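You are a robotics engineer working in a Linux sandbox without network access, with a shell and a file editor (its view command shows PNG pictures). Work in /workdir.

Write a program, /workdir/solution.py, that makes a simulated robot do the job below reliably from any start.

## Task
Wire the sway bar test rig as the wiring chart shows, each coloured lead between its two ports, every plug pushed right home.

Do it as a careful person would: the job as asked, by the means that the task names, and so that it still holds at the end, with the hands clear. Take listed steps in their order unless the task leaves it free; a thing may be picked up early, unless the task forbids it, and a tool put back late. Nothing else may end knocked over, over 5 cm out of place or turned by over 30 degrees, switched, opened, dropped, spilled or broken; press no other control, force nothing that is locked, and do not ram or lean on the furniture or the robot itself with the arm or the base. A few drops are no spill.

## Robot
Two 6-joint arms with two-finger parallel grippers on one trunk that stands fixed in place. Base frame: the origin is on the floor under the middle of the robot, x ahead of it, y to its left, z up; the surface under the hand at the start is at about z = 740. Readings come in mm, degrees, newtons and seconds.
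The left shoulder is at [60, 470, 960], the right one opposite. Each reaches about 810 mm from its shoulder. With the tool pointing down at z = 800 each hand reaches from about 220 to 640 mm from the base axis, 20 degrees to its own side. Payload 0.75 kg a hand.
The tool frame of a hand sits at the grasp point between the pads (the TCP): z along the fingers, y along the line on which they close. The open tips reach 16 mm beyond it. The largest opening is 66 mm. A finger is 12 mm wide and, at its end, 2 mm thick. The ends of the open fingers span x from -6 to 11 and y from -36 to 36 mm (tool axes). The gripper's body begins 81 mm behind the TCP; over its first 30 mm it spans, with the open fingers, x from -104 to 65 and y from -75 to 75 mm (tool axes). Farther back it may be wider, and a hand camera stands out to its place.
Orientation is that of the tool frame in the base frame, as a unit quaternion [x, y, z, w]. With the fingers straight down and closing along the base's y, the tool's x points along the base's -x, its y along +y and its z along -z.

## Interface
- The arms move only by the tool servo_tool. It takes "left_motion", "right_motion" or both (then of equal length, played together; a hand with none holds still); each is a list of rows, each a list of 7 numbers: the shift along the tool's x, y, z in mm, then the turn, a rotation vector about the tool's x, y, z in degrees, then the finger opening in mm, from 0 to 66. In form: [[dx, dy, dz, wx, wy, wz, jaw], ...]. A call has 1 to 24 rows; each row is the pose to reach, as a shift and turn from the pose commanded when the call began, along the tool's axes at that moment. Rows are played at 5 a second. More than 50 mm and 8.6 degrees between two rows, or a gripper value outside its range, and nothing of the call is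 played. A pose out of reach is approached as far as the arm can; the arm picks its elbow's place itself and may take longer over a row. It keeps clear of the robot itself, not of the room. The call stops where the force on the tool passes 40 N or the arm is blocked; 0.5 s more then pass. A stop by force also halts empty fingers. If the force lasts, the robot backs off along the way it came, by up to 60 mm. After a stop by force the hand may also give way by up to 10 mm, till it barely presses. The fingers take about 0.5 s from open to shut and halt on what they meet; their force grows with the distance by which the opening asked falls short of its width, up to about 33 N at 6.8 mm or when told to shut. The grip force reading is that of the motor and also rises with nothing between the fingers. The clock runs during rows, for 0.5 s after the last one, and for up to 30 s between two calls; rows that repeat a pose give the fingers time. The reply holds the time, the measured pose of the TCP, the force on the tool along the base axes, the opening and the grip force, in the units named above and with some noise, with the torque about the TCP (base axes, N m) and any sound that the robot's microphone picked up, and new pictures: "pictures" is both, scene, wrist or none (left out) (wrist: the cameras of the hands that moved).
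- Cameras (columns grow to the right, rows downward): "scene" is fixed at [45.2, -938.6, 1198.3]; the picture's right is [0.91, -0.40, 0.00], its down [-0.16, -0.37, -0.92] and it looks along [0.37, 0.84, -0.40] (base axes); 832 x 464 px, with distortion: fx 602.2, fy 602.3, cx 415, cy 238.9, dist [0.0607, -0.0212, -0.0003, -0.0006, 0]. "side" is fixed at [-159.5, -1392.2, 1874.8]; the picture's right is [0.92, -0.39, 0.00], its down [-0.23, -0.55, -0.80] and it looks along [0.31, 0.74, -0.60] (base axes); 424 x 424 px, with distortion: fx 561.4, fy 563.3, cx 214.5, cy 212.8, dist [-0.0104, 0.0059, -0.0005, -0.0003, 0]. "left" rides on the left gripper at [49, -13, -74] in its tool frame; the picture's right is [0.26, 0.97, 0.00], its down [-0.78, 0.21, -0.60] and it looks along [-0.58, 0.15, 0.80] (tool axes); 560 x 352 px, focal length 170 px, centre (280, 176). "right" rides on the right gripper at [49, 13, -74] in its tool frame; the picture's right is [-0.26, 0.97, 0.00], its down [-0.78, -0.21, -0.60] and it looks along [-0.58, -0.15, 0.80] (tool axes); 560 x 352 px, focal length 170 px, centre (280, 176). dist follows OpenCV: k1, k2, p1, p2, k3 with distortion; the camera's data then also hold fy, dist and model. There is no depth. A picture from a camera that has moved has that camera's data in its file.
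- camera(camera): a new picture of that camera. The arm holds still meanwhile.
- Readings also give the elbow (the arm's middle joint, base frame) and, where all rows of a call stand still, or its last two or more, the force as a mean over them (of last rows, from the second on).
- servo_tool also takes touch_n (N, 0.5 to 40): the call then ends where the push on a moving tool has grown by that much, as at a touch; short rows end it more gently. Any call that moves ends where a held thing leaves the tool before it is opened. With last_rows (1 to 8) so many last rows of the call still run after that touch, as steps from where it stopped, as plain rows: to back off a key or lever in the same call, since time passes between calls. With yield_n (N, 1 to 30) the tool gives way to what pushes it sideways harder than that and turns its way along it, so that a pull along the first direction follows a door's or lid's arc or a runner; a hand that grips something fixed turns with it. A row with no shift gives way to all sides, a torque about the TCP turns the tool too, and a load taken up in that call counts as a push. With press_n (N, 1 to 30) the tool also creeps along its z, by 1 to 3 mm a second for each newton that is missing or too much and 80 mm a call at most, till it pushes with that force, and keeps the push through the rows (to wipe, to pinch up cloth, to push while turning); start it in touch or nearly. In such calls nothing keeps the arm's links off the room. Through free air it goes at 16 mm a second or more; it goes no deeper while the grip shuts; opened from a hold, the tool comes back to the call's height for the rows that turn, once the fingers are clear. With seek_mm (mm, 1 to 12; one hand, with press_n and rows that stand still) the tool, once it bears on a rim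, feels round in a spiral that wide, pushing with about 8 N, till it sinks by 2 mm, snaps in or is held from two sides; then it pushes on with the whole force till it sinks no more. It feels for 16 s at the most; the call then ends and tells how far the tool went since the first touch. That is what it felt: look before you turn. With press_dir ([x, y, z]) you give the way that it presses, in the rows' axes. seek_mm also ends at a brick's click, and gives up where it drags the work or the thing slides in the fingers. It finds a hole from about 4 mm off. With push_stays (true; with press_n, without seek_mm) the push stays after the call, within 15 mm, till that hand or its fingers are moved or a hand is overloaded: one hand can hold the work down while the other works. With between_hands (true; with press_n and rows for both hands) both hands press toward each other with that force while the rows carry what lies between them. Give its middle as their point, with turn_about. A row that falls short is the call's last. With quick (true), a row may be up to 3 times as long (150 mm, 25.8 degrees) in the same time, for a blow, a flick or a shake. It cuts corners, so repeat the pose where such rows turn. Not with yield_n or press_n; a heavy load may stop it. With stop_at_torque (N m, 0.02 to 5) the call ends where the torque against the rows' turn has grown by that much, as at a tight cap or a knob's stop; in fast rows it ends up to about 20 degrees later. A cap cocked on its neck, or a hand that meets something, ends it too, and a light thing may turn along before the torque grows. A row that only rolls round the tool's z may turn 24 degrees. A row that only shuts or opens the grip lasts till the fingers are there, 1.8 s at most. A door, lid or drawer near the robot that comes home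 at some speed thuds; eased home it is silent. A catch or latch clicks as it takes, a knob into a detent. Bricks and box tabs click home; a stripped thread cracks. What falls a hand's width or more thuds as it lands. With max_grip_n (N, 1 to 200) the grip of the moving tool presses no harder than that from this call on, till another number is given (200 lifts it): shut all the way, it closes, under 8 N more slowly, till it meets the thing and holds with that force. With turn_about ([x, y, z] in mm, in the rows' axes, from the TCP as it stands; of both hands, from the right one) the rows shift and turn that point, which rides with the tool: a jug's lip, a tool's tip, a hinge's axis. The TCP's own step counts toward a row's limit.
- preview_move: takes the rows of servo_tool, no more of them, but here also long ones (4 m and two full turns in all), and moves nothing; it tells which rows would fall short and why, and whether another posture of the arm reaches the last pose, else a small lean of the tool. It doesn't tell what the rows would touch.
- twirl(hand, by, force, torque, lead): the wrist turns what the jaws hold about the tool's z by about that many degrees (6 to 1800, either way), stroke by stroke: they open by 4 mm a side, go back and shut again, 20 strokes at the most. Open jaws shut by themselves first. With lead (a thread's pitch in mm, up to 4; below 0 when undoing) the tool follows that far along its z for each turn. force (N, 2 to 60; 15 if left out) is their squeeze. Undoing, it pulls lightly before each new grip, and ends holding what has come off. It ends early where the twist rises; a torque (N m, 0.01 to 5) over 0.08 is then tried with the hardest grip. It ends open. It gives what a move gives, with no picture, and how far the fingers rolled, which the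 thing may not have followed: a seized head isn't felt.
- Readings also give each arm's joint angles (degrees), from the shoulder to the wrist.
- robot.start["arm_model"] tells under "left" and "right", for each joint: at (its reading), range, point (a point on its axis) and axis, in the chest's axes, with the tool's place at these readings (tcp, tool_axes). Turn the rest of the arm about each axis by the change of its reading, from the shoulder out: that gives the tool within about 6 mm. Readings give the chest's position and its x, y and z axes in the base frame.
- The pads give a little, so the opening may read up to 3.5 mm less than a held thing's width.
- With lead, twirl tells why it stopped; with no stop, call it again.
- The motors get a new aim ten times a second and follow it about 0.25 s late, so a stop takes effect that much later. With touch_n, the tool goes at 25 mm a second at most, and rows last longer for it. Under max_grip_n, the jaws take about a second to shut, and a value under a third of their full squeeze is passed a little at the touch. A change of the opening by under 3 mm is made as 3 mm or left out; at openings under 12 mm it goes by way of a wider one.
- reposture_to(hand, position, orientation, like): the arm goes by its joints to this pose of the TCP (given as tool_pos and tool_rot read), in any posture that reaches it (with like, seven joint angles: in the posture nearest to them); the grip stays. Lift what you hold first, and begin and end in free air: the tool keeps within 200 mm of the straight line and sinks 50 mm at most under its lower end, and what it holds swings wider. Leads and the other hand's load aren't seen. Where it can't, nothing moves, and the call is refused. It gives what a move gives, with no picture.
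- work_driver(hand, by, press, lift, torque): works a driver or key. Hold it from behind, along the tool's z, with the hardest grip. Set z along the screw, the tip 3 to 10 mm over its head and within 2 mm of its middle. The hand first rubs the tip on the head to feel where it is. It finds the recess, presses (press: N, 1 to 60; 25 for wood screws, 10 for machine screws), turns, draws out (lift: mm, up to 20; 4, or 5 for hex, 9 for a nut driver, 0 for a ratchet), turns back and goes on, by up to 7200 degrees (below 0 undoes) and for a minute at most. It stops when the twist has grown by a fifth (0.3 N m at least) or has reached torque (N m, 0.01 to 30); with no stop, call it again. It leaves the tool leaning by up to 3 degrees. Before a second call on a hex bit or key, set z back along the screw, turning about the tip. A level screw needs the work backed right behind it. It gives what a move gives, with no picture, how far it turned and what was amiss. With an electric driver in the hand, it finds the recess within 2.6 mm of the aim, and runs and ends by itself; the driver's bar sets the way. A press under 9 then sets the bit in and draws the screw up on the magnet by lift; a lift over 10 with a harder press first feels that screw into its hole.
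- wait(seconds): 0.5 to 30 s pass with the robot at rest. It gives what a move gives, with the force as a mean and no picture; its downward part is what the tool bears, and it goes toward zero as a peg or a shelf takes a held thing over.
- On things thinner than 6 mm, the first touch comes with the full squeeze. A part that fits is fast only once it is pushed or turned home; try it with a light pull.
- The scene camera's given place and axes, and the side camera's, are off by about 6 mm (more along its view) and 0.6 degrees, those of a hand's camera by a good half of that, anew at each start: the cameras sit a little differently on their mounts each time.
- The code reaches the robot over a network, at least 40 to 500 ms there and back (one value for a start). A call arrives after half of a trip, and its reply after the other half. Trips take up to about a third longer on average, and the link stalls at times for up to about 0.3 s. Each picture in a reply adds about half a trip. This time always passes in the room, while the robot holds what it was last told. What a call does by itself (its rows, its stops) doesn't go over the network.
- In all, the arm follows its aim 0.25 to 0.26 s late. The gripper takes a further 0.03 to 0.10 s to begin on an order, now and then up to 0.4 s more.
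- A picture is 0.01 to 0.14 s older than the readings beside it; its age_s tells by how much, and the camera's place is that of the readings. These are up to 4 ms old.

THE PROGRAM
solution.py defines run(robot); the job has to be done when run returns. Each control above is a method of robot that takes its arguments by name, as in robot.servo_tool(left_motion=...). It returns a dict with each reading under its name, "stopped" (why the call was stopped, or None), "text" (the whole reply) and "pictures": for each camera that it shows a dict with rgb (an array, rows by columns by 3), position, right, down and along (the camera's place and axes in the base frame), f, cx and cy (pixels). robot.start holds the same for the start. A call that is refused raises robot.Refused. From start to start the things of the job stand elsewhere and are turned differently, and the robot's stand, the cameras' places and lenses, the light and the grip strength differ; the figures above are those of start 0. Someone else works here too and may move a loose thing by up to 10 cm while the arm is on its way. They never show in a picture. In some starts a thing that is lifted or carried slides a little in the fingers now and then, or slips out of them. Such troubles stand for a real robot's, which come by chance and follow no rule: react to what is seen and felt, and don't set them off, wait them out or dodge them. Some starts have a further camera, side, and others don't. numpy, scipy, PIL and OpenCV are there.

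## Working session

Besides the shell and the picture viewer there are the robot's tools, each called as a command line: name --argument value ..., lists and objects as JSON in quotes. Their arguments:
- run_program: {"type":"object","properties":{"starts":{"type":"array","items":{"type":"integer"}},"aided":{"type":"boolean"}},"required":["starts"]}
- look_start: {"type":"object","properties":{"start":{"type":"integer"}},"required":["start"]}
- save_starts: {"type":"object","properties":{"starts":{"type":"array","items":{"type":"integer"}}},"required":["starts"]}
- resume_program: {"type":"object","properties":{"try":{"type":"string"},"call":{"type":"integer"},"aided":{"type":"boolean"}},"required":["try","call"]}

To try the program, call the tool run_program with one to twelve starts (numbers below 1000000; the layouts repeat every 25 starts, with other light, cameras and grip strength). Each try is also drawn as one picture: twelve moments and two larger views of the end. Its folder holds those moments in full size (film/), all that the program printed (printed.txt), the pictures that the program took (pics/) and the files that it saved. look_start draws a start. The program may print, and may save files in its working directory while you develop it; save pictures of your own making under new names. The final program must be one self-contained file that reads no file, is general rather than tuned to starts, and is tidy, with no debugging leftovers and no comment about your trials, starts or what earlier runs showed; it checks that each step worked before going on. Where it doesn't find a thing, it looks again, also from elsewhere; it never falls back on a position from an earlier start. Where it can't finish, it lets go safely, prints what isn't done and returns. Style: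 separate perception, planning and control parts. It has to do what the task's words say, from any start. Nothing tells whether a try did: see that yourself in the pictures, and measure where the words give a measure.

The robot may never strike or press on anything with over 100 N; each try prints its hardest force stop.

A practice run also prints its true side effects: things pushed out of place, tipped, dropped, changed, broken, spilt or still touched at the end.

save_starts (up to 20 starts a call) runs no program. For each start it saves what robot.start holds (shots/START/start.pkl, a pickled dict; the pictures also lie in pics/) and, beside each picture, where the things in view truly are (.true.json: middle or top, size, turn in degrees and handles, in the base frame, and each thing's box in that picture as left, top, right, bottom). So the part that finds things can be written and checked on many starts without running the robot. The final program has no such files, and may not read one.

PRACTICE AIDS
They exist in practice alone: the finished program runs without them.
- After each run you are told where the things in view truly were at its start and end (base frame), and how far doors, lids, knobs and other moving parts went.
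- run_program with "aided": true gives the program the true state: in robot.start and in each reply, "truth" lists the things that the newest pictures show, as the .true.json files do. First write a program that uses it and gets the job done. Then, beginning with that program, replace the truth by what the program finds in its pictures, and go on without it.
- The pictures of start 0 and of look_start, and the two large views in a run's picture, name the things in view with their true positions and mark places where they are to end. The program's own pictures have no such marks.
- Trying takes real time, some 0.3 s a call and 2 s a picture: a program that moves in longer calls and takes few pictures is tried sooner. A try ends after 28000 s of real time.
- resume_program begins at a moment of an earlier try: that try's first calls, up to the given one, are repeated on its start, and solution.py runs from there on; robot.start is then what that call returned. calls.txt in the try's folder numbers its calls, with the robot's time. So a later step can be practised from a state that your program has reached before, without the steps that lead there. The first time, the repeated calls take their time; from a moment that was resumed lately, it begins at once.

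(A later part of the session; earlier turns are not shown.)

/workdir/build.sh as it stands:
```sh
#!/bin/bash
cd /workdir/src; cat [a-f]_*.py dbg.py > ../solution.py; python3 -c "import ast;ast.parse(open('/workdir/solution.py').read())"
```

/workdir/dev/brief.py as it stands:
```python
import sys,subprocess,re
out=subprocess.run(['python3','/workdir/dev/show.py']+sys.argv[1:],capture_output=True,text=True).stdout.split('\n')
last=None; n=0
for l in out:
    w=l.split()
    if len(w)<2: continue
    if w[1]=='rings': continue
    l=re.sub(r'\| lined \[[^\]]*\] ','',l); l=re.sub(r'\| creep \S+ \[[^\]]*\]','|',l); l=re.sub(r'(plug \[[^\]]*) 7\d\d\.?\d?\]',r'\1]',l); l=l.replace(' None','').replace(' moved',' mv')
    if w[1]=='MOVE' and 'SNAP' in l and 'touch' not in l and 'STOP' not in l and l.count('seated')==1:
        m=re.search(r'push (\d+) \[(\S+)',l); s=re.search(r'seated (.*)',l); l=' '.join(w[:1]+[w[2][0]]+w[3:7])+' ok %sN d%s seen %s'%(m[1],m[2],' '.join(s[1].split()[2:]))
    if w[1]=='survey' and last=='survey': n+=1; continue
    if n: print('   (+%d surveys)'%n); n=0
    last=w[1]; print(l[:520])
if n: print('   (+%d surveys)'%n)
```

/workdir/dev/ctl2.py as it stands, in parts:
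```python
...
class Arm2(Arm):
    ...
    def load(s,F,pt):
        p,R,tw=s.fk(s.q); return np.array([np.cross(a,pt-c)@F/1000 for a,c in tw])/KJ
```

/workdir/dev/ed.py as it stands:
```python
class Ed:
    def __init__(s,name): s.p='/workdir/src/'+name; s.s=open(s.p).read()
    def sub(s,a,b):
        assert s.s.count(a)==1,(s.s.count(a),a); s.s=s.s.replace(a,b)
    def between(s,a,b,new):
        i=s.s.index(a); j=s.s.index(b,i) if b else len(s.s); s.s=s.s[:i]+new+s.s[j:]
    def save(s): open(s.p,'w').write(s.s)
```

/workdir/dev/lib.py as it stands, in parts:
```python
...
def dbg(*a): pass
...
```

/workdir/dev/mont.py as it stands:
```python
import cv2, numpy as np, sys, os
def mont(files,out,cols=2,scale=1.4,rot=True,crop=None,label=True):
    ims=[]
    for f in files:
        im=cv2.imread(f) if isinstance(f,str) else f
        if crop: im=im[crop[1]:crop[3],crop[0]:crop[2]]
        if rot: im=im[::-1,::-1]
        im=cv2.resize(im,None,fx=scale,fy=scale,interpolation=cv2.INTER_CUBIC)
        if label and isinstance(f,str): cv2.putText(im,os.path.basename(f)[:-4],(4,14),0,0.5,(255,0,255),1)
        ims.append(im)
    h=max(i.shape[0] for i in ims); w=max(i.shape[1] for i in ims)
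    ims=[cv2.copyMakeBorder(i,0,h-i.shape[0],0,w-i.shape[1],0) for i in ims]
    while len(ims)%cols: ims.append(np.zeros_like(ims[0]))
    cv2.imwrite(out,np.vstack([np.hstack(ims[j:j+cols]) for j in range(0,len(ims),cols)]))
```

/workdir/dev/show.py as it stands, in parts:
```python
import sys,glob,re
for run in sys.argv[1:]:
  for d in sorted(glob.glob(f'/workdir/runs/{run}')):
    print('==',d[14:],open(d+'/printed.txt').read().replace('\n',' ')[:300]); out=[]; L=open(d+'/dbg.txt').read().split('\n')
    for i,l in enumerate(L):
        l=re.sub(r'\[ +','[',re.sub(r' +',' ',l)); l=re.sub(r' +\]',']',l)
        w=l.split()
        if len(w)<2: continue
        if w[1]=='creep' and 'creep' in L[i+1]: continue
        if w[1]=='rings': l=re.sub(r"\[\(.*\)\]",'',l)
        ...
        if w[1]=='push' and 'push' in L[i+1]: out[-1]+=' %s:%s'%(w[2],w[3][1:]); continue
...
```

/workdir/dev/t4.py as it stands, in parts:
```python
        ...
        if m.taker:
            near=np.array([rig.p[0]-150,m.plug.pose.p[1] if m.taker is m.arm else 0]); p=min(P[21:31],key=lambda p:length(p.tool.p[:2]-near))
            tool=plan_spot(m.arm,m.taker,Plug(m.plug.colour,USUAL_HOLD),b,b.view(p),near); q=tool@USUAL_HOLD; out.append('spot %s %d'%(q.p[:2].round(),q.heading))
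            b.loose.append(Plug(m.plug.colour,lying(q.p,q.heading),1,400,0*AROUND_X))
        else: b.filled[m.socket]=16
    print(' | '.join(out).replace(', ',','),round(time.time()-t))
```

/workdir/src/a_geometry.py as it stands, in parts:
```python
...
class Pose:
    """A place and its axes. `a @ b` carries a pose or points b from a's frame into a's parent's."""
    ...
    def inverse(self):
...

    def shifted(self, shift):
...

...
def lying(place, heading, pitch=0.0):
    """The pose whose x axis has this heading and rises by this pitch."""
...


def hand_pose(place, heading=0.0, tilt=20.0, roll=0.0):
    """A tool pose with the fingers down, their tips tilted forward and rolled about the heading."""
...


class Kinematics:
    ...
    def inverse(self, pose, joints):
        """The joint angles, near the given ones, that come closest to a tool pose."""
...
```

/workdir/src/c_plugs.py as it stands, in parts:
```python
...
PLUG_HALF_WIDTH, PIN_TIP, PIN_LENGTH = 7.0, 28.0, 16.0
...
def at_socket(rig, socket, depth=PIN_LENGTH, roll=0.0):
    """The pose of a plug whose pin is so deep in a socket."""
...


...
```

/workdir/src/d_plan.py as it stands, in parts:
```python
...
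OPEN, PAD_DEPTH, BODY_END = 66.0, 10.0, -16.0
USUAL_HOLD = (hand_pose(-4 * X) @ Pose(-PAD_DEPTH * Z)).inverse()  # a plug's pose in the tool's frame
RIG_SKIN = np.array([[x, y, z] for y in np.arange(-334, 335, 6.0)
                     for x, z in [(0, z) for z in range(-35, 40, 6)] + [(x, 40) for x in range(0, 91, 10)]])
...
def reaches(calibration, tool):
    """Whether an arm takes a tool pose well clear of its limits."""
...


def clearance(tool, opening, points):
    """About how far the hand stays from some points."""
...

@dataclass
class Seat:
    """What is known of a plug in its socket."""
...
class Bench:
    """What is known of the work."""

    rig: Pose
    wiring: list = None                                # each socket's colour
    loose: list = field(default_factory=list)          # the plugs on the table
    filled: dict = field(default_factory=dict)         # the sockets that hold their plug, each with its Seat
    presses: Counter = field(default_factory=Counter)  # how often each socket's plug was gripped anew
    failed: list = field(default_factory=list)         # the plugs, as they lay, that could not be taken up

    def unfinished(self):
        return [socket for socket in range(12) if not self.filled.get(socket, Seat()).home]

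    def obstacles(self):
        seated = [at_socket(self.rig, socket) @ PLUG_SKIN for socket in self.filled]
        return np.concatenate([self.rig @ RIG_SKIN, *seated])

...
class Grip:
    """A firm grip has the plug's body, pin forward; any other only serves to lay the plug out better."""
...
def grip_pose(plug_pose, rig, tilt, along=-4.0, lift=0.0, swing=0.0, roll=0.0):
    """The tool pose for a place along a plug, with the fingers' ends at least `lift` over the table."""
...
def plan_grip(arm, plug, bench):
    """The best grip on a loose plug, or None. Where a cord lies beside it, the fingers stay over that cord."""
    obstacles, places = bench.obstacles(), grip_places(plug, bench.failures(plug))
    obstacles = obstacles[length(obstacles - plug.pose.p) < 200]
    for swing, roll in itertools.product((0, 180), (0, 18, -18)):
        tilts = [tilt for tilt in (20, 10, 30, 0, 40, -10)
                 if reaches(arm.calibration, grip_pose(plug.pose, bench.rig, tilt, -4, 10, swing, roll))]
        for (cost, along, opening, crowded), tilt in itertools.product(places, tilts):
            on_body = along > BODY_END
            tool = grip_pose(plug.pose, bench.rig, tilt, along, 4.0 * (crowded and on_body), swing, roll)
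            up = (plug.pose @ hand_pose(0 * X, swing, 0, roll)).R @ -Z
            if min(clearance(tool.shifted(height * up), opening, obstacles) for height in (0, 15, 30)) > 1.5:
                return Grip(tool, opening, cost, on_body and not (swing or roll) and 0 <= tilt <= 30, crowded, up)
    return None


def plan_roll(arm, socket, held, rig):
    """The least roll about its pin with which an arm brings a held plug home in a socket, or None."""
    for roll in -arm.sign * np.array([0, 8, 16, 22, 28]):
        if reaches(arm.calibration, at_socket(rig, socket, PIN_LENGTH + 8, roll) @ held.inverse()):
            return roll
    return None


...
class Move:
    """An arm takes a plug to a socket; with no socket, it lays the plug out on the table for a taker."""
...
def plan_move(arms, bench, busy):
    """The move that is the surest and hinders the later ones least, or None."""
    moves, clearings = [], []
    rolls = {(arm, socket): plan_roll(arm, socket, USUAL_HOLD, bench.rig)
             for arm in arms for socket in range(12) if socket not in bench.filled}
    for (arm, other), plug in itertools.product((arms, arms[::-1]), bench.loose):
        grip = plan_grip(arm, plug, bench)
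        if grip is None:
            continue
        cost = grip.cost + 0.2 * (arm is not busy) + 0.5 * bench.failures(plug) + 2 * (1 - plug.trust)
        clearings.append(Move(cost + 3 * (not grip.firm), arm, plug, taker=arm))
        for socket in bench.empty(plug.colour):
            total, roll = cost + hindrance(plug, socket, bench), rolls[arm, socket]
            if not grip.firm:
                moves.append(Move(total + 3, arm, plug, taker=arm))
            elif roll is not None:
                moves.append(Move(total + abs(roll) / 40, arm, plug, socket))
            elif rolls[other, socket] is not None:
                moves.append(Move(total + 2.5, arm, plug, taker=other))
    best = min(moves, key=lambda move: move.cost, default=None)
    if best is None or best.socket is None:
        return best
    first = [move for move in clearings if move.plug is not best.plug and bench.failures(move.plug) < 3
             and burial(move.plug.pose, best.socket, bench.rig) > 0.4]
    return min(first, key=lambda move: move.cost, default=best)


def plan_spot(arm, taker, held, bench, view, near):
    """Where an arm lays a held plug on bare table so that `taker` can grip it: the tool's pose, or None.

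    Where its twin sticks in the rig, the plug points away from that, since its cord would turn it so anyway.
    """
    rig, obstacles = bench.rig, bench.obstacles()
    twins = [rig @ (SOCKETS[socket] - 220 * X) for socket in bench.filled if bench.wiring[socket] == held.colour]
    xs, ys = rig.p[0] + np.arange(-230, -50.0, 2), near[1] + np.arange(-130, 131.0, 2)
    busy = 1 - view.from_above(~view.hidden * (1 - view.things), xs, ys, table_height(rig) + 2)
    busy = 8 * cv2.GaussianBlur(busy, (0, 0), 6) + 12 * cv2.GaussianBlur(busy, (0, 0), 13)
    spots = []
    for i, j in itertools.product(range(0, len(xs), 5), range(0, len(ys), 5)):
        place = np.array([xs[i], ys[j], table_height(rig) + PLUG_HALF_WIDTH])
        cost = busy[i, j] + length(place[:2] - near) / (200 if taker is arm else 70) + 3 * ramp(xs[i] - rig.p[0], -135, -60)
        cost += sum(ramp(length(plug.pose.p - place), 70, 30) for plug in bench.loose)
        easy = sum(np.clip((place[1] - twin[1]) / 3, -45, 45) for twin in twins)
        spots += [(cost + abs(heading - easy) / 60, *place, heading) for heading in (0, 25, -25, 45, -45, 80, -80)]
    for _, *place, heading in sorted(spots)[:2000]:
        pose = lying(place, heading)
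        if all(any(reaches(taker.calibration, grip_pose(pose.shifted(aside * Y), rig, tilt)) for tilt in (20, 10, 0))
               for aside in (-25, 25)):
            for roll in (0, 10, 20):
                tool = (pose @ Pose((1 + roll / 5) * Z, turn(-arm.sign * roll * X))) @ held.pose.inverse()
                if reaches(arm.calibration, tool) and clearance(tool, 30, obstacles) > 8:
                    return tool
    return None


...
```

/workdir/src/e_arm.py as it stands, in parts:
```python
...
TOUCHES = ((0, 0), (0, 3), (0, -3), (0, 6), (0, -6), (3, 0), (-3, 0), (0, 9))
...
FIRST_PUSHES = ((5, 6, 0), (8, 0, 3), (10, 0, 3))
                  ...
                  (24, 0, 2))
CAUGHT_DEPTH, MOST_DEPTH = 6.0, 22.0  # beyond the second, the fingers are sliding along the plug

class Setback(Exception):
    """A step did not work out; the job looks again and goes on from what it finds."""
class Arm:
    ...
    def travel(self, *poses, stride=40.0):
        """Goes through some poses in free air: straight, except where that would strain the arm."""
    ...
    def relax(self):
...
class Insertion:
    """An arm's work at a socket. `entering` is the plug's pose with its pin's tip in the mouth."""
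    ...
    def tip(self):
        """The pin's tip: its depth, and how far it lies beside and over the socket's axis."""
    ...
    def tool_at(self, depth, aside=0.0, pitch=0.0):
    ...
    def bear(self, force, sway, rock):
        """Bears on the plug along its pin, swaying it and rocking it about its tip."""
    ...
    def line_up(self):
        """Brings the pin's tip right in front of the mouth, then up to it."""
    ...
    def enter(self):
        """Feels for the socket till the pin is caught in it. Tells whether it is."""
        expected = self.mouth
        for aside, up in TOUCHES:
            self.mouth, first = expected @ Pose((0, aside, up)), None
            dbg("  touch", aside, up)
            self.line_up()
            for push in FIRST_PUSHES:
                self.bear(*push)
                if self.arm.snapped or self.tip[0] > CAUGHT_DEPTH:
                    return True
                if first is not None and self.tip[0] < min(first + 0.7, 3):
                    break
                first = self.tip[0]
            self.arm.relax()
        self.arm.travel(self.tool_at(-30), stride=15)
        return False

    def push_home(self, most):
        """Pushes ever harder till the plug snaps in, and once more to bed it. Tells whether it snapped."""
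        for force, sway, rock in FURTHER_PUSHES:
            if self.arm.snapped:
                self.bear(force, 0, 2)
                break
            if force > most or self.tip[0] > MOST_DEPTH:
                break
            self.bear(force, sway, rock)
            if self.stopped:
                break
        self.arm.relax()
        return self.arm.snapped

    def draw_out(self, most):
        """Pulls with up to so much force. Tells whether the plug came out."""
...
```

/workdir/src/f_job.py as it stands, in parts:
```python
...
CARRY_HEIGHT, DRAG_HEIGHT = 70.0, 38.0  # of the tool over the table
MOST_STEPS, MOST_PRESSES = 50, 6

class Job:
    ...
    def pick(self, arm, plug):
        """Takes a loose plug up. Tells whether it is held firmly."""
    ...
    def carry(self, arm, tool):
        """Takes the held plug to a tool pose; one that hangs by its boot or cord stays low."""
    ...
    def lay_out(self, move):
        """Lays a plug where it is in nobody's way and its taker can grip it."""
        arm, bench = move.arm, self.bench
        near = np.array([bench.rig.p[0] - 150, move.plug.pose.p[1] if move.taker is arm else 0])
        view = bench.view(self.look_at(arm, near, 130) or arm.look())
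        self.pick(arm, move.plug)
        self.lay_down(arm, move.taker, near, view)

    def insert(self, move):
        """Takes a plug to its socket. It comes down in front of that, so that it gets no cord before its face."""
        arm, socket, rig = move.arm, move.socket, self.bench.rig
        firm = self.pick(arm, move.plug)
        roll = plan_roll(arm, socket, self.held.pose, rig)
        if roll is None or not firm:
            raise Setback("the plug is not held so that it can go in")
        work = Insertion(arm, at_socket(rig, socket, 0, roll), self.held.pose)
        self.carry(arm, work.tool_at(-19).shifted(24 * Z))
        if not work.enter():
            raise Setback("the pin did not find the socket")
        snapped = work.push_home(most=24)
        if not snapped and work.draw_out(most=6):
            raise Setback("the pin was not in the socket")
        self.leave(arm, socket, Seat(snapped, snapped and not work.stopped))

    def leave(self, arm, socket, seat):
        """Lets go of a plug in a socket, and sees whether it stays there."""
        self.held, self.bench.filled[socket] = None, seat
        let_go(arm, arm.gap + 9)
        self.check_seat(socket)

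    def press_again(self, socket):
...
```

```bash
cd /workdir/dev && for s in 5 6 8 25; do python3 brief.py 016_start$s | grep -v " ok [0-9]*N" | grep -v survey | sed 's/| seated [0-9]* [a-z]* [0-9. -]*\(| seated [0-9]* [a-z]* [0-9. -]*\)\{3,\}.*$/| (inspect)/' | cut -c1-400; done; grep "seated 6" ../runs/016_start*/dbg.txt | cut -c9-
```

```text
== 016_start5 All six leads are wired as the chart shows, and all twelve plugs have snapped home. calls 589 clock 1004.4 real 1168 setbacks 2 
408 MOVE left yellow [404.6 214.6] 1 1.51
410 SETBACK the yellow plug does not show from close by
421 MOVE left yellow [403.9 213.1] 1 3.14 | plug [403.9 213.1] 66.91 mv [0. 0.] 0.65 grip [-10. 1.4] 26 1.18 | down 0.84 | gap 2.70
428 SETBACK the plug is not held so that it can go in | spot [320.5 239.7 748.1] 0.00
478 MOVE left yellow [354.8 223.8] LAYOUT right 2.55 | plug [354. 223.4] 15.48 mv [-0.9 -0.1] 0.94 grip [-4. 1.4] 26 0.00 | down 0.40 | gap 12.90 | spot [380.5 -10. 748.1] -45.00
499 MOVE right yellow [368.5 19.2] 6 0.49 | plug [368.1 19.8] -99.17 mv [-0.5 -0.5] 0.77 grip [5. 0.] 20 0.43 | down 1.99 | gap 12.90 | 5:2.9 | push 8 [3. -0.4 -2.1] | touch 0 3 | 5:7.7 | push 10 [9.1 0.3 -1.] | STOP the force on the tool passed its limit at 12:7. | push -6 [5.6 0. -1.] | seated 6 yellow 9.41 0.97 365.56
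547 RING SHOWS 6
547 PRESS 6 Seat(snapped=False, home=False, depth=9.406178322729872) | down -0.64 | gap 12.90 10:16.7 | push 12 [17.6 0.3 -0.7] SNAP | (inspect)
== 016_start6 All six leads are wired as the chart shows, and all twelve plugs have snapped home. calls 629 clock 1120.5 real 1629 setbacks 1 
370 MOVE left yellow [449.7 212.5] LAYOUT left 0.08 | plug [448.2 212.7] -22.66 mv [-1.5 -0.4] 0.94 grip [-4. 1.4] 26 0.00 | down 0.13 | gap 13.00 | spot [362. 302.5 746.9] 45.00
390 MOVE left red [459.5 47.8] 0 0.34 | plug [459.7 48.3] 49.62 mv [0.5 0.1] 0.96 grip [5. 0.3] 26 0.47 | down -0.08 | gap 13.00 | 5:6. 8:10.3 10:11.3 12:11.5 14:11.4 | push 14 [11.3 -0. -1.7] | STOP the force on the tool passed its limit at 16:8.1 | push -6 [-3.6 -7.7 -4.9]
421 SETBACK the pin was not in the socket | spot [412. 270.3 746.9] 45.00
473 MOVE left red [433.7 187.3] 0 0.07 | plug [432.1 189.6] 80.37 mv [2.3 1.7] 0.90 grip [-4. 1.4] 26 0.00 | down 1.46 | gap 13.00 | 5:4.9 8:5.1 | push 10 [5.1 -1.5 -6.8] | touch 0 3 | 5:5.2 8:4.9 | push 10 [5. -0.4 -7.9] | touch 0 -3 | 5:4.9 8:4.7 | push 10 [4.9 -1.6 -5.8] | touch 0 6 | 5:8. 10:9.8 12:15.2 14:20. | push 14 [21. 0.8 -9.2] SNAP | seated 0 red 15.80 0.93 265.99
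547 MOVE left yellow [364.1 308.1] LAYOUT right 2.55 | plug [364.4 308.6] 66.23 mv [0.6 -0.] 0.95 grip [-4. 1.4] 26 0.00 | down 0.43 | gap 13.00 | spot [362. 10. 746.9] -45.00
569 MOVE right yellow [367.5 18.1] 6 0.28 | plug [366.9 17.8] -102.67 mv [0.4 -0.5] 0.87 grip [-4. 0.] 26 0.00 | down 1.16 | gap 13.00 | 5:3.9 8:10.1 10:13.1 12:14.6 14:14.7 | push 14 [15. 1.3 0.] SNAP | (inspect)
== 016_start8 All six leads are wired as the chart shows, and all twelve plugs have snapped home. calls 864 clock 1355.2 real 1848 setbacks 3 
329 MOVE right blue [467.7 -506.2] 9 0.03 | plug [466.8 -505.4] -34.86 mv [-1.2 0.2] 0.95 grip [-4. 1.4] 26 0.08 | down 0.03 | gap 12.80 | 5:-1.4 | push 8 [-1.4 1.4 -6.2] | touch 0 3 | 5:3.4 8:8.3 10:12.2 12:14.9 | push 14 [15.4 -0.3 -2.8] SNAP | seated 9 blue 15.12 0.94 272.50
376 MOVE left red [507.9 127.5] LAYOUT left 0.04 | plug [507. 127.9] -30.87 mv [-1. -0.1] 0.95 grip [-4. 1.4] 26 0.00 | down 2.84 | gap 12.80 | spot [391.1 67.5 750.7] 0.00
430 MOVE left yellow [477.8 208.4] LAYOUT right 6.58 | plug [477. 207.2] 44.61 mv [-1.4 -0.3] 0.94 grip [-4. 1.4] 26 0.00 | down 0.18 | gap 12.80 | spot [371.1 0. 750.7] -45.00
450 MOVE left red [462.1 26.2] 0 0.47 | plug [464.1 25.5] -8.56 mv [2. -0.4] 0.92 grip [-4. 1.4] 26 0.01 | down 2.44 | gap 12.80 | 5:1. | push 8 [0.6 -3.3 -6.8] | touch 0 3 | 5:4.3 8:10.5 10:12.3 12:12.9 14:14.2 14:17.7 | push 16 [18.3 0.3 -5.1] SNAP | seated 0 red 15.31 0.93 266.56
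504 MOVE left yellow [385.5 105.9] LAYOUT right 3.58 | plug [385.6 102.1] -76.07 mv [3.7 -0.8] 0.91 grip [-4. 5.4] 26 0.53 | down 0.47 | gap 12.80 | spot [371.1 0. 750.7] -45.00
524 MOVE left yellow [394.9 71.8] LAYOUT right 3.30 | plug [394.8 70.3] -52.68 mv [1.1 -1.] 0.88 grip [-10. 1.4] 26 0.38 | down -0.49 | gap 16.40 | spot [371.1 0. 750.7] -45.00
544 MOVE left yellow [389.1 72.8] LAYOUT right 3.38 | plug [389.1 71.5] -56.91 mv [1.2 -0.6] 0.89 grip [5. 1.4] 20 0.56 | down -0.53 | gap 12.80 | spot [371.1 0. 750.7] -45.00
564 MOVE left yellow [395.3 65.6] LAYOUT right 3.43 | plug [395.6 64.2] -50.63 mv [1.3 -0.6] 0.87 grip [-10. 5.4] 26 0.59 | down 0.54 | gap 12.80 | spot [371.1 0. 750.7] -45.00
584 MOVE left yellow [378. 49.2] LAYOUT right 2.81 | plug [377.8 49.2] -62.26 mv [-0.1 -0.2] 0.84 grip [2. 1.4] 26 0.21 | down -0.41 | gap 17.60 | spot [371.1 0. 750.7] -45.00
604 MOVE left yellow [396.8 61.7] LAYOUT right 3.34 | plug [396.7 60.8] -49.10 mv [0.6 -0.6] 0.86 grip [5. 1.4] 20 0.63 | down 2.28 | gap 12.80 | spot [371.1 0. 750.7] -45.00
624 MOVE left yellow [395.7 61.7] LAYOUT right 3.37 | plug [395.5 60.7] -48.60 mv [0.6 -0.9] 0.86 grip [-10. 5.4] 26 0.64 | down 1.60 | gap 12.80 | spot [371.1 0. 750.7] -45.00
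644 MOVE left yellow [370.5 43.2] LAYOUT right 2.86 | plug [370.4 42.4] -64.58 mv [0.7 -0.4] 0.81 grip [-4. 1.4] 26 0.03 | down -0.23 | gap 18.40 | spot [381.1 -10. 750.7] -45.00
664 MOVE left yellow [389.1 57.8] LAYOUT right 3.11 | plug [389. 57.1] -47.52 mv [0.5 -0.5] 0.80 grip [5. 1.4] 26 0.39 | down -0.20 | gap 18.00 | spot [371.1 0. 750.7] -45.00
684 MOVE right yellow [366.1 34.2] 6 0.63 | plug [366.7 34.2] -61.50 mv [0.3 0.6] 0.96 grip [-4. 0.] 26 0.00 | down 0.17 | gap 12.80 | 5:6.7 10:10.8 12:10.8 | push 14 [11. 0.4 -1.4] | STOP the force on the tool passed its limit at 14:7.1 | push -6 [-9.1 9.2 -8.9]
718 SETBACK the pin was not in the socket | spot [401.1 -223.8 750.7] -45.00
732 MOVE right yellow [357.9 -200.] 6 0.56 | plug [356. -201.1] -122.43 mv [2. -1.1] 0.83 grip [-1. 0.] 26 0.18 | down 0.74 | gap 18.00 | 5:2.9 8:4.6 10:8. 10:10. 12:10.2 | push 14 [10.4 -0.2 -0.6] | STOP the force on the tool passed its limit at 14:5.9 | push -6 [-13.8 8.9 -8.6]
761 SETBACK the pin was not in the socket | spot [361.1 -266. 750.7] -45.00
775 MOVE right yellow [319. -200.] LAYOUT right 3.22 | plug [318.7 -200.3] -177.57 mv [0.3 0.3] 0.94 grip [-4. 4.2] 26 0.00 LOOSE | down 11.59
785 SETBACK the fingers came down on something
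792 MOVE right yellow [306.6 -188.7] 6 2.18 | plug [307.4 -189.2] 175.21 mv [-0.9 0.4] 0.87 grip [-10. 1.4] 26 1.18 | down -1.15 | gap 12.80 | 5:-1.6 | push 8 [-1.5 -3.5 -7.4] | touch 0 3 | 5:4.6 8:8.8 10:10.5 12:13. 14:15.1 | push 14 [15.4 -0. -4.] SNAP | (inspect)
== 016_start25 All six leads are wired as the chart shows, and all twelve plugs have snapped home. calls 537 clock 975.0 real 1060 setbacks 0 
330 MOVE right black [513.1 -112.4] 4 0.39 | plug [512.2 -113.] 6.75 mv [-1. -0.5] 0.90 grip [-4. 1.4] 26 0.00 | down -0.10 | gap 12.90 | 5:-0.6 | push 8 [-0.5 -3. -6.6] | touch 0 3 | 5:3.7 8:8.6 10:13.3 12:15.9 | push 14 [16.4 0.5 -2.8] SNAP | seated 4 black 14.95 0.73 56.82
442 MOVE left yellow [469.3 255.8] LAYOUT right 2.55 | plug [468.2 253.2] 51.87 mv [-2.6 -0.8] 0.94 grip [-4. 1.4] 26 0.00 | down 0.85 | gap 12.90 | spot [360.5 10. 748.6] -45.00
464 MOVE right yellow [381.1 21.4] 6 0.27 | plug [381.4 20.4] -63.98 mv [1.1 -0.1] 0.89 grip [-4. 0.] 26 0.00 | down -1.22 | gap 12.90 | 5:5.1 8:10.3 10:11.5 12:11.5 | push 14 [11.7 1. -1.8] | STOP the force on the tool passed its limit at 14:8.3 | push -6 [8.2 -0.1 -1.7] | seated 6 yellow 9.34 0.97 363.10
494 RING SHOWS 6
494 PRESS 6 Seat(snapped=False, home=False, depth=9.339864278773007) | down 3.13 | gap 12.90 10:12.2 12:16.4 | push 14 [17. 0.4 -0.1] SNAP | (inspect)
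016_start10/dbg.txt:497   seated 6 yellow 13.44 0.92 306.59
016_start10/dbg.txt:509   seated 6 yellow 14.16 0.93 287.76
016_start25/dbg.txt:494   seated 6 yellow 9.34 0.97 363.10
016_start25/dbg.txt:509   seated 6 yellow 14.94 0.92 260.13
016_start25/dbg.txt:521   seated 6 yellow 14.70 0.91 252.49
016_start26/dbg.txt:495   seated 6 yellow 13.26 0.91 302.56
016_start26/dbg.txt:507   seated 6 yellow 13.32 0.91 297.00
016_start5/dbg.txt:547   seated 6 yellow 9.41 0.97 365.56
016_start5/dbg.txt:561   seated 6 yellow 14.08 0.92 281.30
016_start5/dbg.txt:573   seated 6 yellow 14.25 0.92 272.62
016_start6/dbg.txt:601   seated 6 yellow 12.81 0.93 300.10
016_start6/dbg.txt:613   seated 6 yellow 12.65 0.92 287.04
016_start8/dbg.txt:836   seated 6 yellow 17.54 0.82 229.52
016_start8/dbg.txt:848   seated 6 yellow 17.54 0.82 221.10
```

```bash
cd /workdir/dev && cat > st3.py <<'EOF'
from lib import *
import re,glob
np.set_printoptions(suppress=True,precision=1,linewidth=200)
for d in sorted(sum([glob.glob('/workdir/runs/%s_start*'%r) for r in sys.argv[1:]],[])):
    L=open(d+'/dbg.txt').read().split('\n'); log=pickle.load(open(d+'/log.pkl','rb')); rp,rh,vals=pickle.load(open(d+'/cal.pkl','rb')); rig=lying(rp,rh)
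    cur=None; out=[]
    for l in L:
        w=l.split()
        if len(w)<2: continue
        if w[1] in('MOVE','PRESS'):
            cur=None
            if w[1]=='MOVE': cur=dict(side=w[2],sock=re.search(r'\] (\S+)',l)[1],p=[]); out.append(cur)
        if cur is None: continue
        if w[1]=='plug': cur['along']=float(re.search(r'grip \[\s*(\S+)',l)[1]); cur['z']=float(re.search(r'grip \[\s*\S+\s+([^\]\s]+)',l)[1])
        if w[1]=='lined':
            r=log[int(w[0])][2]; R=Rotation.from_quat(r[cur['side']+'_tool_rot']).as_matrix(); cur['tilt']=np.degrees(np.arcsin(R[0,2])); cur['p']=[]
        if w[1]=='push' and w[2][0]!='-': cur['p'].append(re.search(r'\[\s*(\S+)',l)[1]+'S'*('SNAP' in l))
        if w[1]=='STOP': cur['p'].append('STOP')
    for c in out:
        if 'tilt' in c and (c['tilt']<14 or c['along']>0):
            t=round(c['tilt']/10)*10
            tool=at_socket(rig,int(c['sock']))@hand_pose(c['along']*X,0,t)@Pose(-PAD_DEPTH*Z); tool=tool.shifted(c['z']*Z)
            print(d[-10:],c['side'][0],c['sock'],'tilt %.0f along %.0f z %.1f'%(c['tilt'],c['along'],c['z']),'clear %.1f'%clearance(tool,14,rig@RIG_SKIN),' '.join(c['p']))
EOF
python3 st3.py 014 015 016
```

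```text
014_start0 r 6 tilt 7 along -4 z 0.3 clear 3.4 -1. 5.3 8.2 11.2 13.5 14.7 16.5 18.7 20.2 STOP 17.3
14_start11 r 8 tilt 21 along 2 z 1.4 clear 4.4 5.1 10.7 15.3 17.4S
014_start2 r 9 tilt 10 along -4 z 0.3 clear 3.4 1.3 8.9 12.2 14.7 17.1S
014_start2 r 8 tilt 20 along 2 z 1.4 clear 4.4 6.3 9.4 13.2S
014_start2 r 6 tilt 10 along -4 z 0.3 clear 3.4 1.7 5.4 7.7 8.5 9.5 11.1 13.4S
014_start4 r 11 tilt 11 along -4 z 0.3 clear 3.4 3.5 9.4 11.9 15.4S
014_start4 r 9 tilt 10 along -4 z 0.3 clear 3.4 0.8 8.7 11.7 13.5 17.4S
014_start4 r 6 tilt -0 along -4 z 0.0 clear -4.6 2.4 4.6 6.1 6.6 7.8 9.6 13.6 STOP 10.6
014_start7 r 11 tilt 10 along -4 z 0.3 clear 3.4 4.6 9.4 11.4 12.9 16.8S
014_start7 r 6 tilt 10 along 5 z 4.3 clear -5.3 -3.1 -0. 6.1 8.8 10.2S
014_start9 r 11 tilt 13 along -4 z 0.3 clear 3.4 3.9 9.6 14.1S
014_start9 r 10 tilt 14 along -4 z 0.3 clear 3.4 0.1 8.2 12.7 15.9S
015_start0 r 8 tilt 18 along 2 z 1.4 clear 4.4 10.2 15.2S 16.1S
015_start0 r 6 tilt -3 along -4 z 0.0 clear -4.6 4.4 11.1 12.8 13. 13.2 STOP 10.1
015_start1 r 6 tilt 10 along 5 z 4.3 clear -5.3 4.4 6.8 8.7 13. 12.7 STOP 8.7
15_start11 r 6 tilt 2 along -4 z 0.0 clear -4.6 1.9 6.8 11.7 STOP 11.1
015_start3 r 11 tilt 10 along -4 z 0.3 clear 3.4 5.5 9.7 12.3 16.7S 17.8S
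015_start3 r 6 tilt 9 along -4 z 0.3 clear 3.4 2. 7.6 12. 15.4 18.5S 18.2S
015_start4 r 11 tilt 11 along -4 z 0.3 clear 3.4 6.1 10.8 15.2S 17.2S
015_start4 r 9 tilt 11 along -4 z 0.3 clear 3.4 4.9 9.1 12. 14.4 17.6S 18.3S
015_start4 r 6 tilt -0 along -4 z 0.0 clear -4.6 -1.1 2.3 10. 12.4 STOP 10.4
015_start9 r 11 tilt 14 along -4 z 0.3 clear 3.4 0.6 8.3 11.7 16.S 16.6S
015_start9 r 10 tilt 14 along -4 z 0.3 clear 3.4 1. 9.2 13.9 16.6S 17.1S
015_start9 r 9 tilt 14 along -4 z 0.3 clear 3.4 8.7 12.7 16.4S 16.9S
015_start9 r 6 tilt 4 along -4 z 0.0 clear -4.6 8.3 12.5 14.3 STOP 12.3
16_start25 r 6 tilt -4 along -4 z 0.0 clear -4.6 5.1 10.3 11.5 11.5 11.7 STOP 8.3
16_start26 r 6 tilt 20 along 2 z 1.4 clear 4.4 1.7 5.9 7.9 8.6 9.8 10.5 12. 14.4 16.9S 17.7S
016_start5 r 11 tilt 10 along -4 z 0.3 clear 3.4 4.9 10. 11.7 12.9 17.1S 17.6S
016_start5 r 9 tilt 9 along -4 z 0.3 clear 3.4 9.2 12. 14.6 17.3S 17.8S
016_start5 r 6 tilt -3 along 5 z 0.0 clear -13.6 7.7 9.1 STOP 7.
016_start6 l 0 tilt 11 along 5 z 0.3 clear -6.0 6. 10.3 11.3 11.5 11.4 11.3 STOP 8.1
016_start6 r 6 tilt -4 along -4 z 0.0 clear -4.6 3.9 10.1 13.1 14.6 14.7S 15.S
016_start8 r 11 tilt 10 along -4 z 0.3 clear 3.4 0.5 8.7 13.2 16.3S 16.6S
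016_start8 r 5 tilt 9 along -4 z 0.3 clear 3.4 1.8 5.5 10.1 15.3S 15.9S
016_start8 r 6 tilt -1 along -4 z 0.0 clear -4.6 6.7 10.8 10.8 11. STOP 7.1
016_start8 r 6 tilt -2 along -1 z 0.0 clear -7.6 2.9 4.6 8. 10. 10.2 10.4 STOP 5.9
```

```bash
cd /workdir/dev && cat > /tmp/e3.py <<'EOF'
import sys; sys.path.insert(0,'/workdir/dev')
from ed import Ed
e=Ed('d_plan.py')
e.sub('''@dataclass
class Seat:''','''def headroom(held):
    """How far the fingers stay off the rig's top edge when a plug that they hold so is home; below 0, they meet it."""
    return clearance(at_socket(Pose(), 6) @ held.inverse(), 14, RIG_SKIN)


@dataclass
class Seat:''')
e.sub('''    failed: list = field''','''    layouts: Counter = field(default_factory=Counter)  # how often a plug of each colour was laid out
    failed: list = field''')
e.between('    for swing, roll in itertools.product((0, 180)','def plan_roll','''    for swing, roll in itertools.product((0, 180), (0, 18, -18)):
        tilts = [tilt for tilt in (20, 10, 30, 0, 40, -10)
                 if reaches(arm.calibration, grip_pose(plug.pose, bench.rig, tilt, -4, 10, swing, roll))]
        up, grips = (plug.pose @ hand_pose(0 * X, swing, 0, roll)).R @ -Z, []
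        for (cost, along, opening, crowded), tilt in itertools.product(places, tilts):
            on_body = along > BODY_END
            tool = grip_pose(plug.pose, bench.rig, tilt, along, 4.0 * (crowded and on_body), swing, roll)
            room = 3 if swing or roll else headroom(tool.inverse() @ plug.pose)
            firm = on_body and not (swing or roll) and 0 <= tilt <= 30 and room > -7
            grips += [Grip(tool, opening, cost + 0.08 * max(0, 3 - room) + 0.5 * (not firm), firm, crowded, up)]
        for grip in sorted(grips, key=lambda grip: grip.cost):
            if min(clearance(grip.tool.shifted(height * up), grip.opening, obstacles) for height in (0, 15, 30)) > 1.5:
                return grip
    return None


''')
e.sub("moves.append(Move(total + 3, arm, plug, taker=arm))","moves.append(Move(total + 2.5, arm, plug, taker=arm))")
e.sub('''def plan_spot(arm''','''def plan_place(move, bench):
    """About where a plug is laid out: each further time nearer to its taker's side, since its cord draws it back."""
    y, further = move.plug.pose.p[1] * (move.taker is move.arm), 25 * (bench.layouts[move.plug.colour] % 5)
    return np.array([bench.rig.p[0] - 150, y + np.clip(200 * move.taker.sign - y, -further, further)])


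def plan_spot(arm''')
e.save()

e=Ed('e_arm.py')
e.sub("CAUGHT_DEPTH, MOST_DEPTH = 6.0, 22.0  # beyond the second, the fingers are sliding along the plug",
"CAUGHT_DEPTH, MOST_DEPTH = 8.0, 22.0  # beyond the second, the fingers are sliding along the plug")
e.between("        expected = self.mouth\n","        self.arm.travel(self.tool_at(-30)",'''        expected = self.mouth
        for aside, up in TOUCHES:
            self.mouth, before = expected @ Pose((0, aside, up)), np.nan
            dbg("  touch", aside, up)
            self.line_up()
            for push in FIRST_PUSHES:
                self.bear(*push)
                depth = self.tip[0]
                if self.arm.snapped or depth > CAUGHT_DEPTH or depth > max(before + 1, CAUGHT_DEPTH - 2):
                    return True
                if depth < before + 0.7 and depth < 3:
                    break
                before = depth
            self.arm.relax()
''')
e.sub("def push_home(self, most):","def push_home(self, most, deepest=MOST_DEPTH):")
e.sub("self.tip[0] > MOST_DEPTH:","self.tip[0] > deepest:")
e.save()

e=Ed('f_job.py')
e.sub('''        near = np.array([bench.rig.p[0] - 150, move.plug.pose.p[1] if move.taker is arm else 0])
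        view =''','''        near = plan_place(move, bench)
        bench.layouts[move.plug.colour] += 1
        view =''')
e.between('''    def insert(self''','''    def leave(self''','''    def insert(self, move):
        """Takes a plug to its socket, from above so that it gets no cord before its face, and pushes it in.

        Where the fingers would meet the rig before it is home, they only start it, and grip it anew later.
        """
        arm, socket, rig = move.arm, move.socket, self.bench.rig
        firm = self.pick(arm, move.plug)
        roll, room = plan_roll(arm, socket, self.held.pose, rig), headroom(self.held.pose)
        if roll is None or not firm:
            raise Setback("the plug is not held so that it can go in")
        work = Insertion(arm, at_socket(rig, socket, 0, roll), self.held.pose)
        self.carry(arm, work.tool_at(-19).shifted(24 * Z))
        if not work.enter():
            raise Setback("the pin did not find the socket")
        only_start = room < 1
        dbg("  room", room)
        snapped = work.push_home(12, max(CAUGHT_DEPTH, PIN_LENGTH + room - 3)) if only_start else work.push_home(24)
        if not (snapped or (only_start and work.tip[0] > CAUGHT_DEPTH - 1)) and work.draw_out(most=6):
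            raise Setback("the pin was not in the socket")
        self.leave(arm, socket, Seat(snapped, snapped and not (only_start or work.stopped)))

''')
e.sub("MOST_STEPS, MOST_PRESSES = 50, 6","MOST_STEPS, MOST_PRESSES = 80, 6")
e.save()
EOF
python3 /tmp/e3.py && cd /workdir && ./build.sh && cd dev && python3 - <<'EOF'
from lib import *
for t in (0,10,20,30):
    print(t,[round(headroom((grip_pose(lying((0,0,-28),0),Pose(),t,a).inverse()@lying((0,0,-28),0))),1) for a in (-10,-7,-4,-1,2,5)], [round(headroom((grip_pose(lying((0,0,-28),0),Pose(),t,a,4).inverse()@lying((0,0,-28),0))),1) for a in (-10,-7,-4,-1,2,5)])
print(headroom(USUAL_HOLD))
EOF
sed -i 's/near=np.array(\[rig.p\[0\]-150,m.plug.pose.p\[1\] if m.taker is m.arm else 0\])/near=plan_place(m,b)/; s/b.filled\[m.socket\]=16/b.filled[m.socket]=Seat()/' t4.py; timeout 500 python3 t4.py 014_start0 014_start9
```

```text
0 [np.float64(1.4), np.float64(-1.6), np.float64(-4.6), np.float64(-7.6), np.float64(-10.6), np.float64(-13.6)] [np.float64(2.5), np.float64(-0.5), np.float64(-3.5), np.float64(-6.5), np.float64(-9.5), np.float64(-12.5)]
10 [np.float64(9.7), np.float64(6.6), np.float64(3.4), np.float64(0.3), np.float64(-2.9), np.float64(-6.0)] [np.float64(10.4), np.float64(7.3), np.float64(4.1), np.float64(1.0), np.float64(-2.1), np.float64(-5.3)]
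20 [np.float64(17.2), np.float64(14.0), np.float64(10.8), np.float64(7.6), np.float64(4.4), np.float64(1.3)] [np.float64(17.2), np.float64(14.0), np.float64(10.8), np.float64(7.6), np.float64(4.5), np.float64(1.3)]
30 [np.float64(15.5), np.float64(12.4), np.float64(9.2), np.float64(6.7), np.float64(4.1), np.float64(0.9)] [np.float64(14.7), np.float64(12.7), np.float64(9.6), np.float64(6.5), np.float64(3.5), np.float64(1.3)]
10.804079159860228
014_start0 12
l yellow[456,197]>1 0.6 | r black[461,-165]>7 0.8 | r green[500,-329]>10 0.7 | r blue[517,-431]>11 0.7 | l red[438,42]>0 1.1 | l red[415,93]>2 0.1 | l white[406,-27]>3 0.9 | r white[428,-76]>8 1.7 | r black[490,-116]>4 0.6 | r green[481,-276]>5 0.3 | r blue[543,-481]>9 0.4 | l yellow[450,252]>None 2.8 | spot [372.  40.] 0 | r yellow[372,40]>6 0.2 6
014_start9 12
r blue[453,-415]>11 0.9 | r green[446,-336]>10 0.8 | l red[502,80]>2 1.2 | l yellow[459,186]>1 1.8 | r black[496,-156]>None 0.5 | spot [ 375. -116.] 0 | r black[494,-211]>7 0.9 | l red[478,30]>0 5.0 | l white[502,-30]>3 1.0 | r white[485,-84]>8 1.7 | r black[375,-116]>4 0.2 | r green[420,-286]>5 0.3 | r blue[456,-471]>9 0.3 | l yellow[423,167]>None 2.9 | spot [385. -20.] -45 | r yellow[385,-20]>6 0.2 4
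```

```bash
cd /workdir && sed -i 's/only_start = room < 1$/only_start = room < 2.5/' src/f_job.py && ./build.sh && grep -n "only_start =" solution.py
```

```text
1390:        only_start = room < 2.5
```

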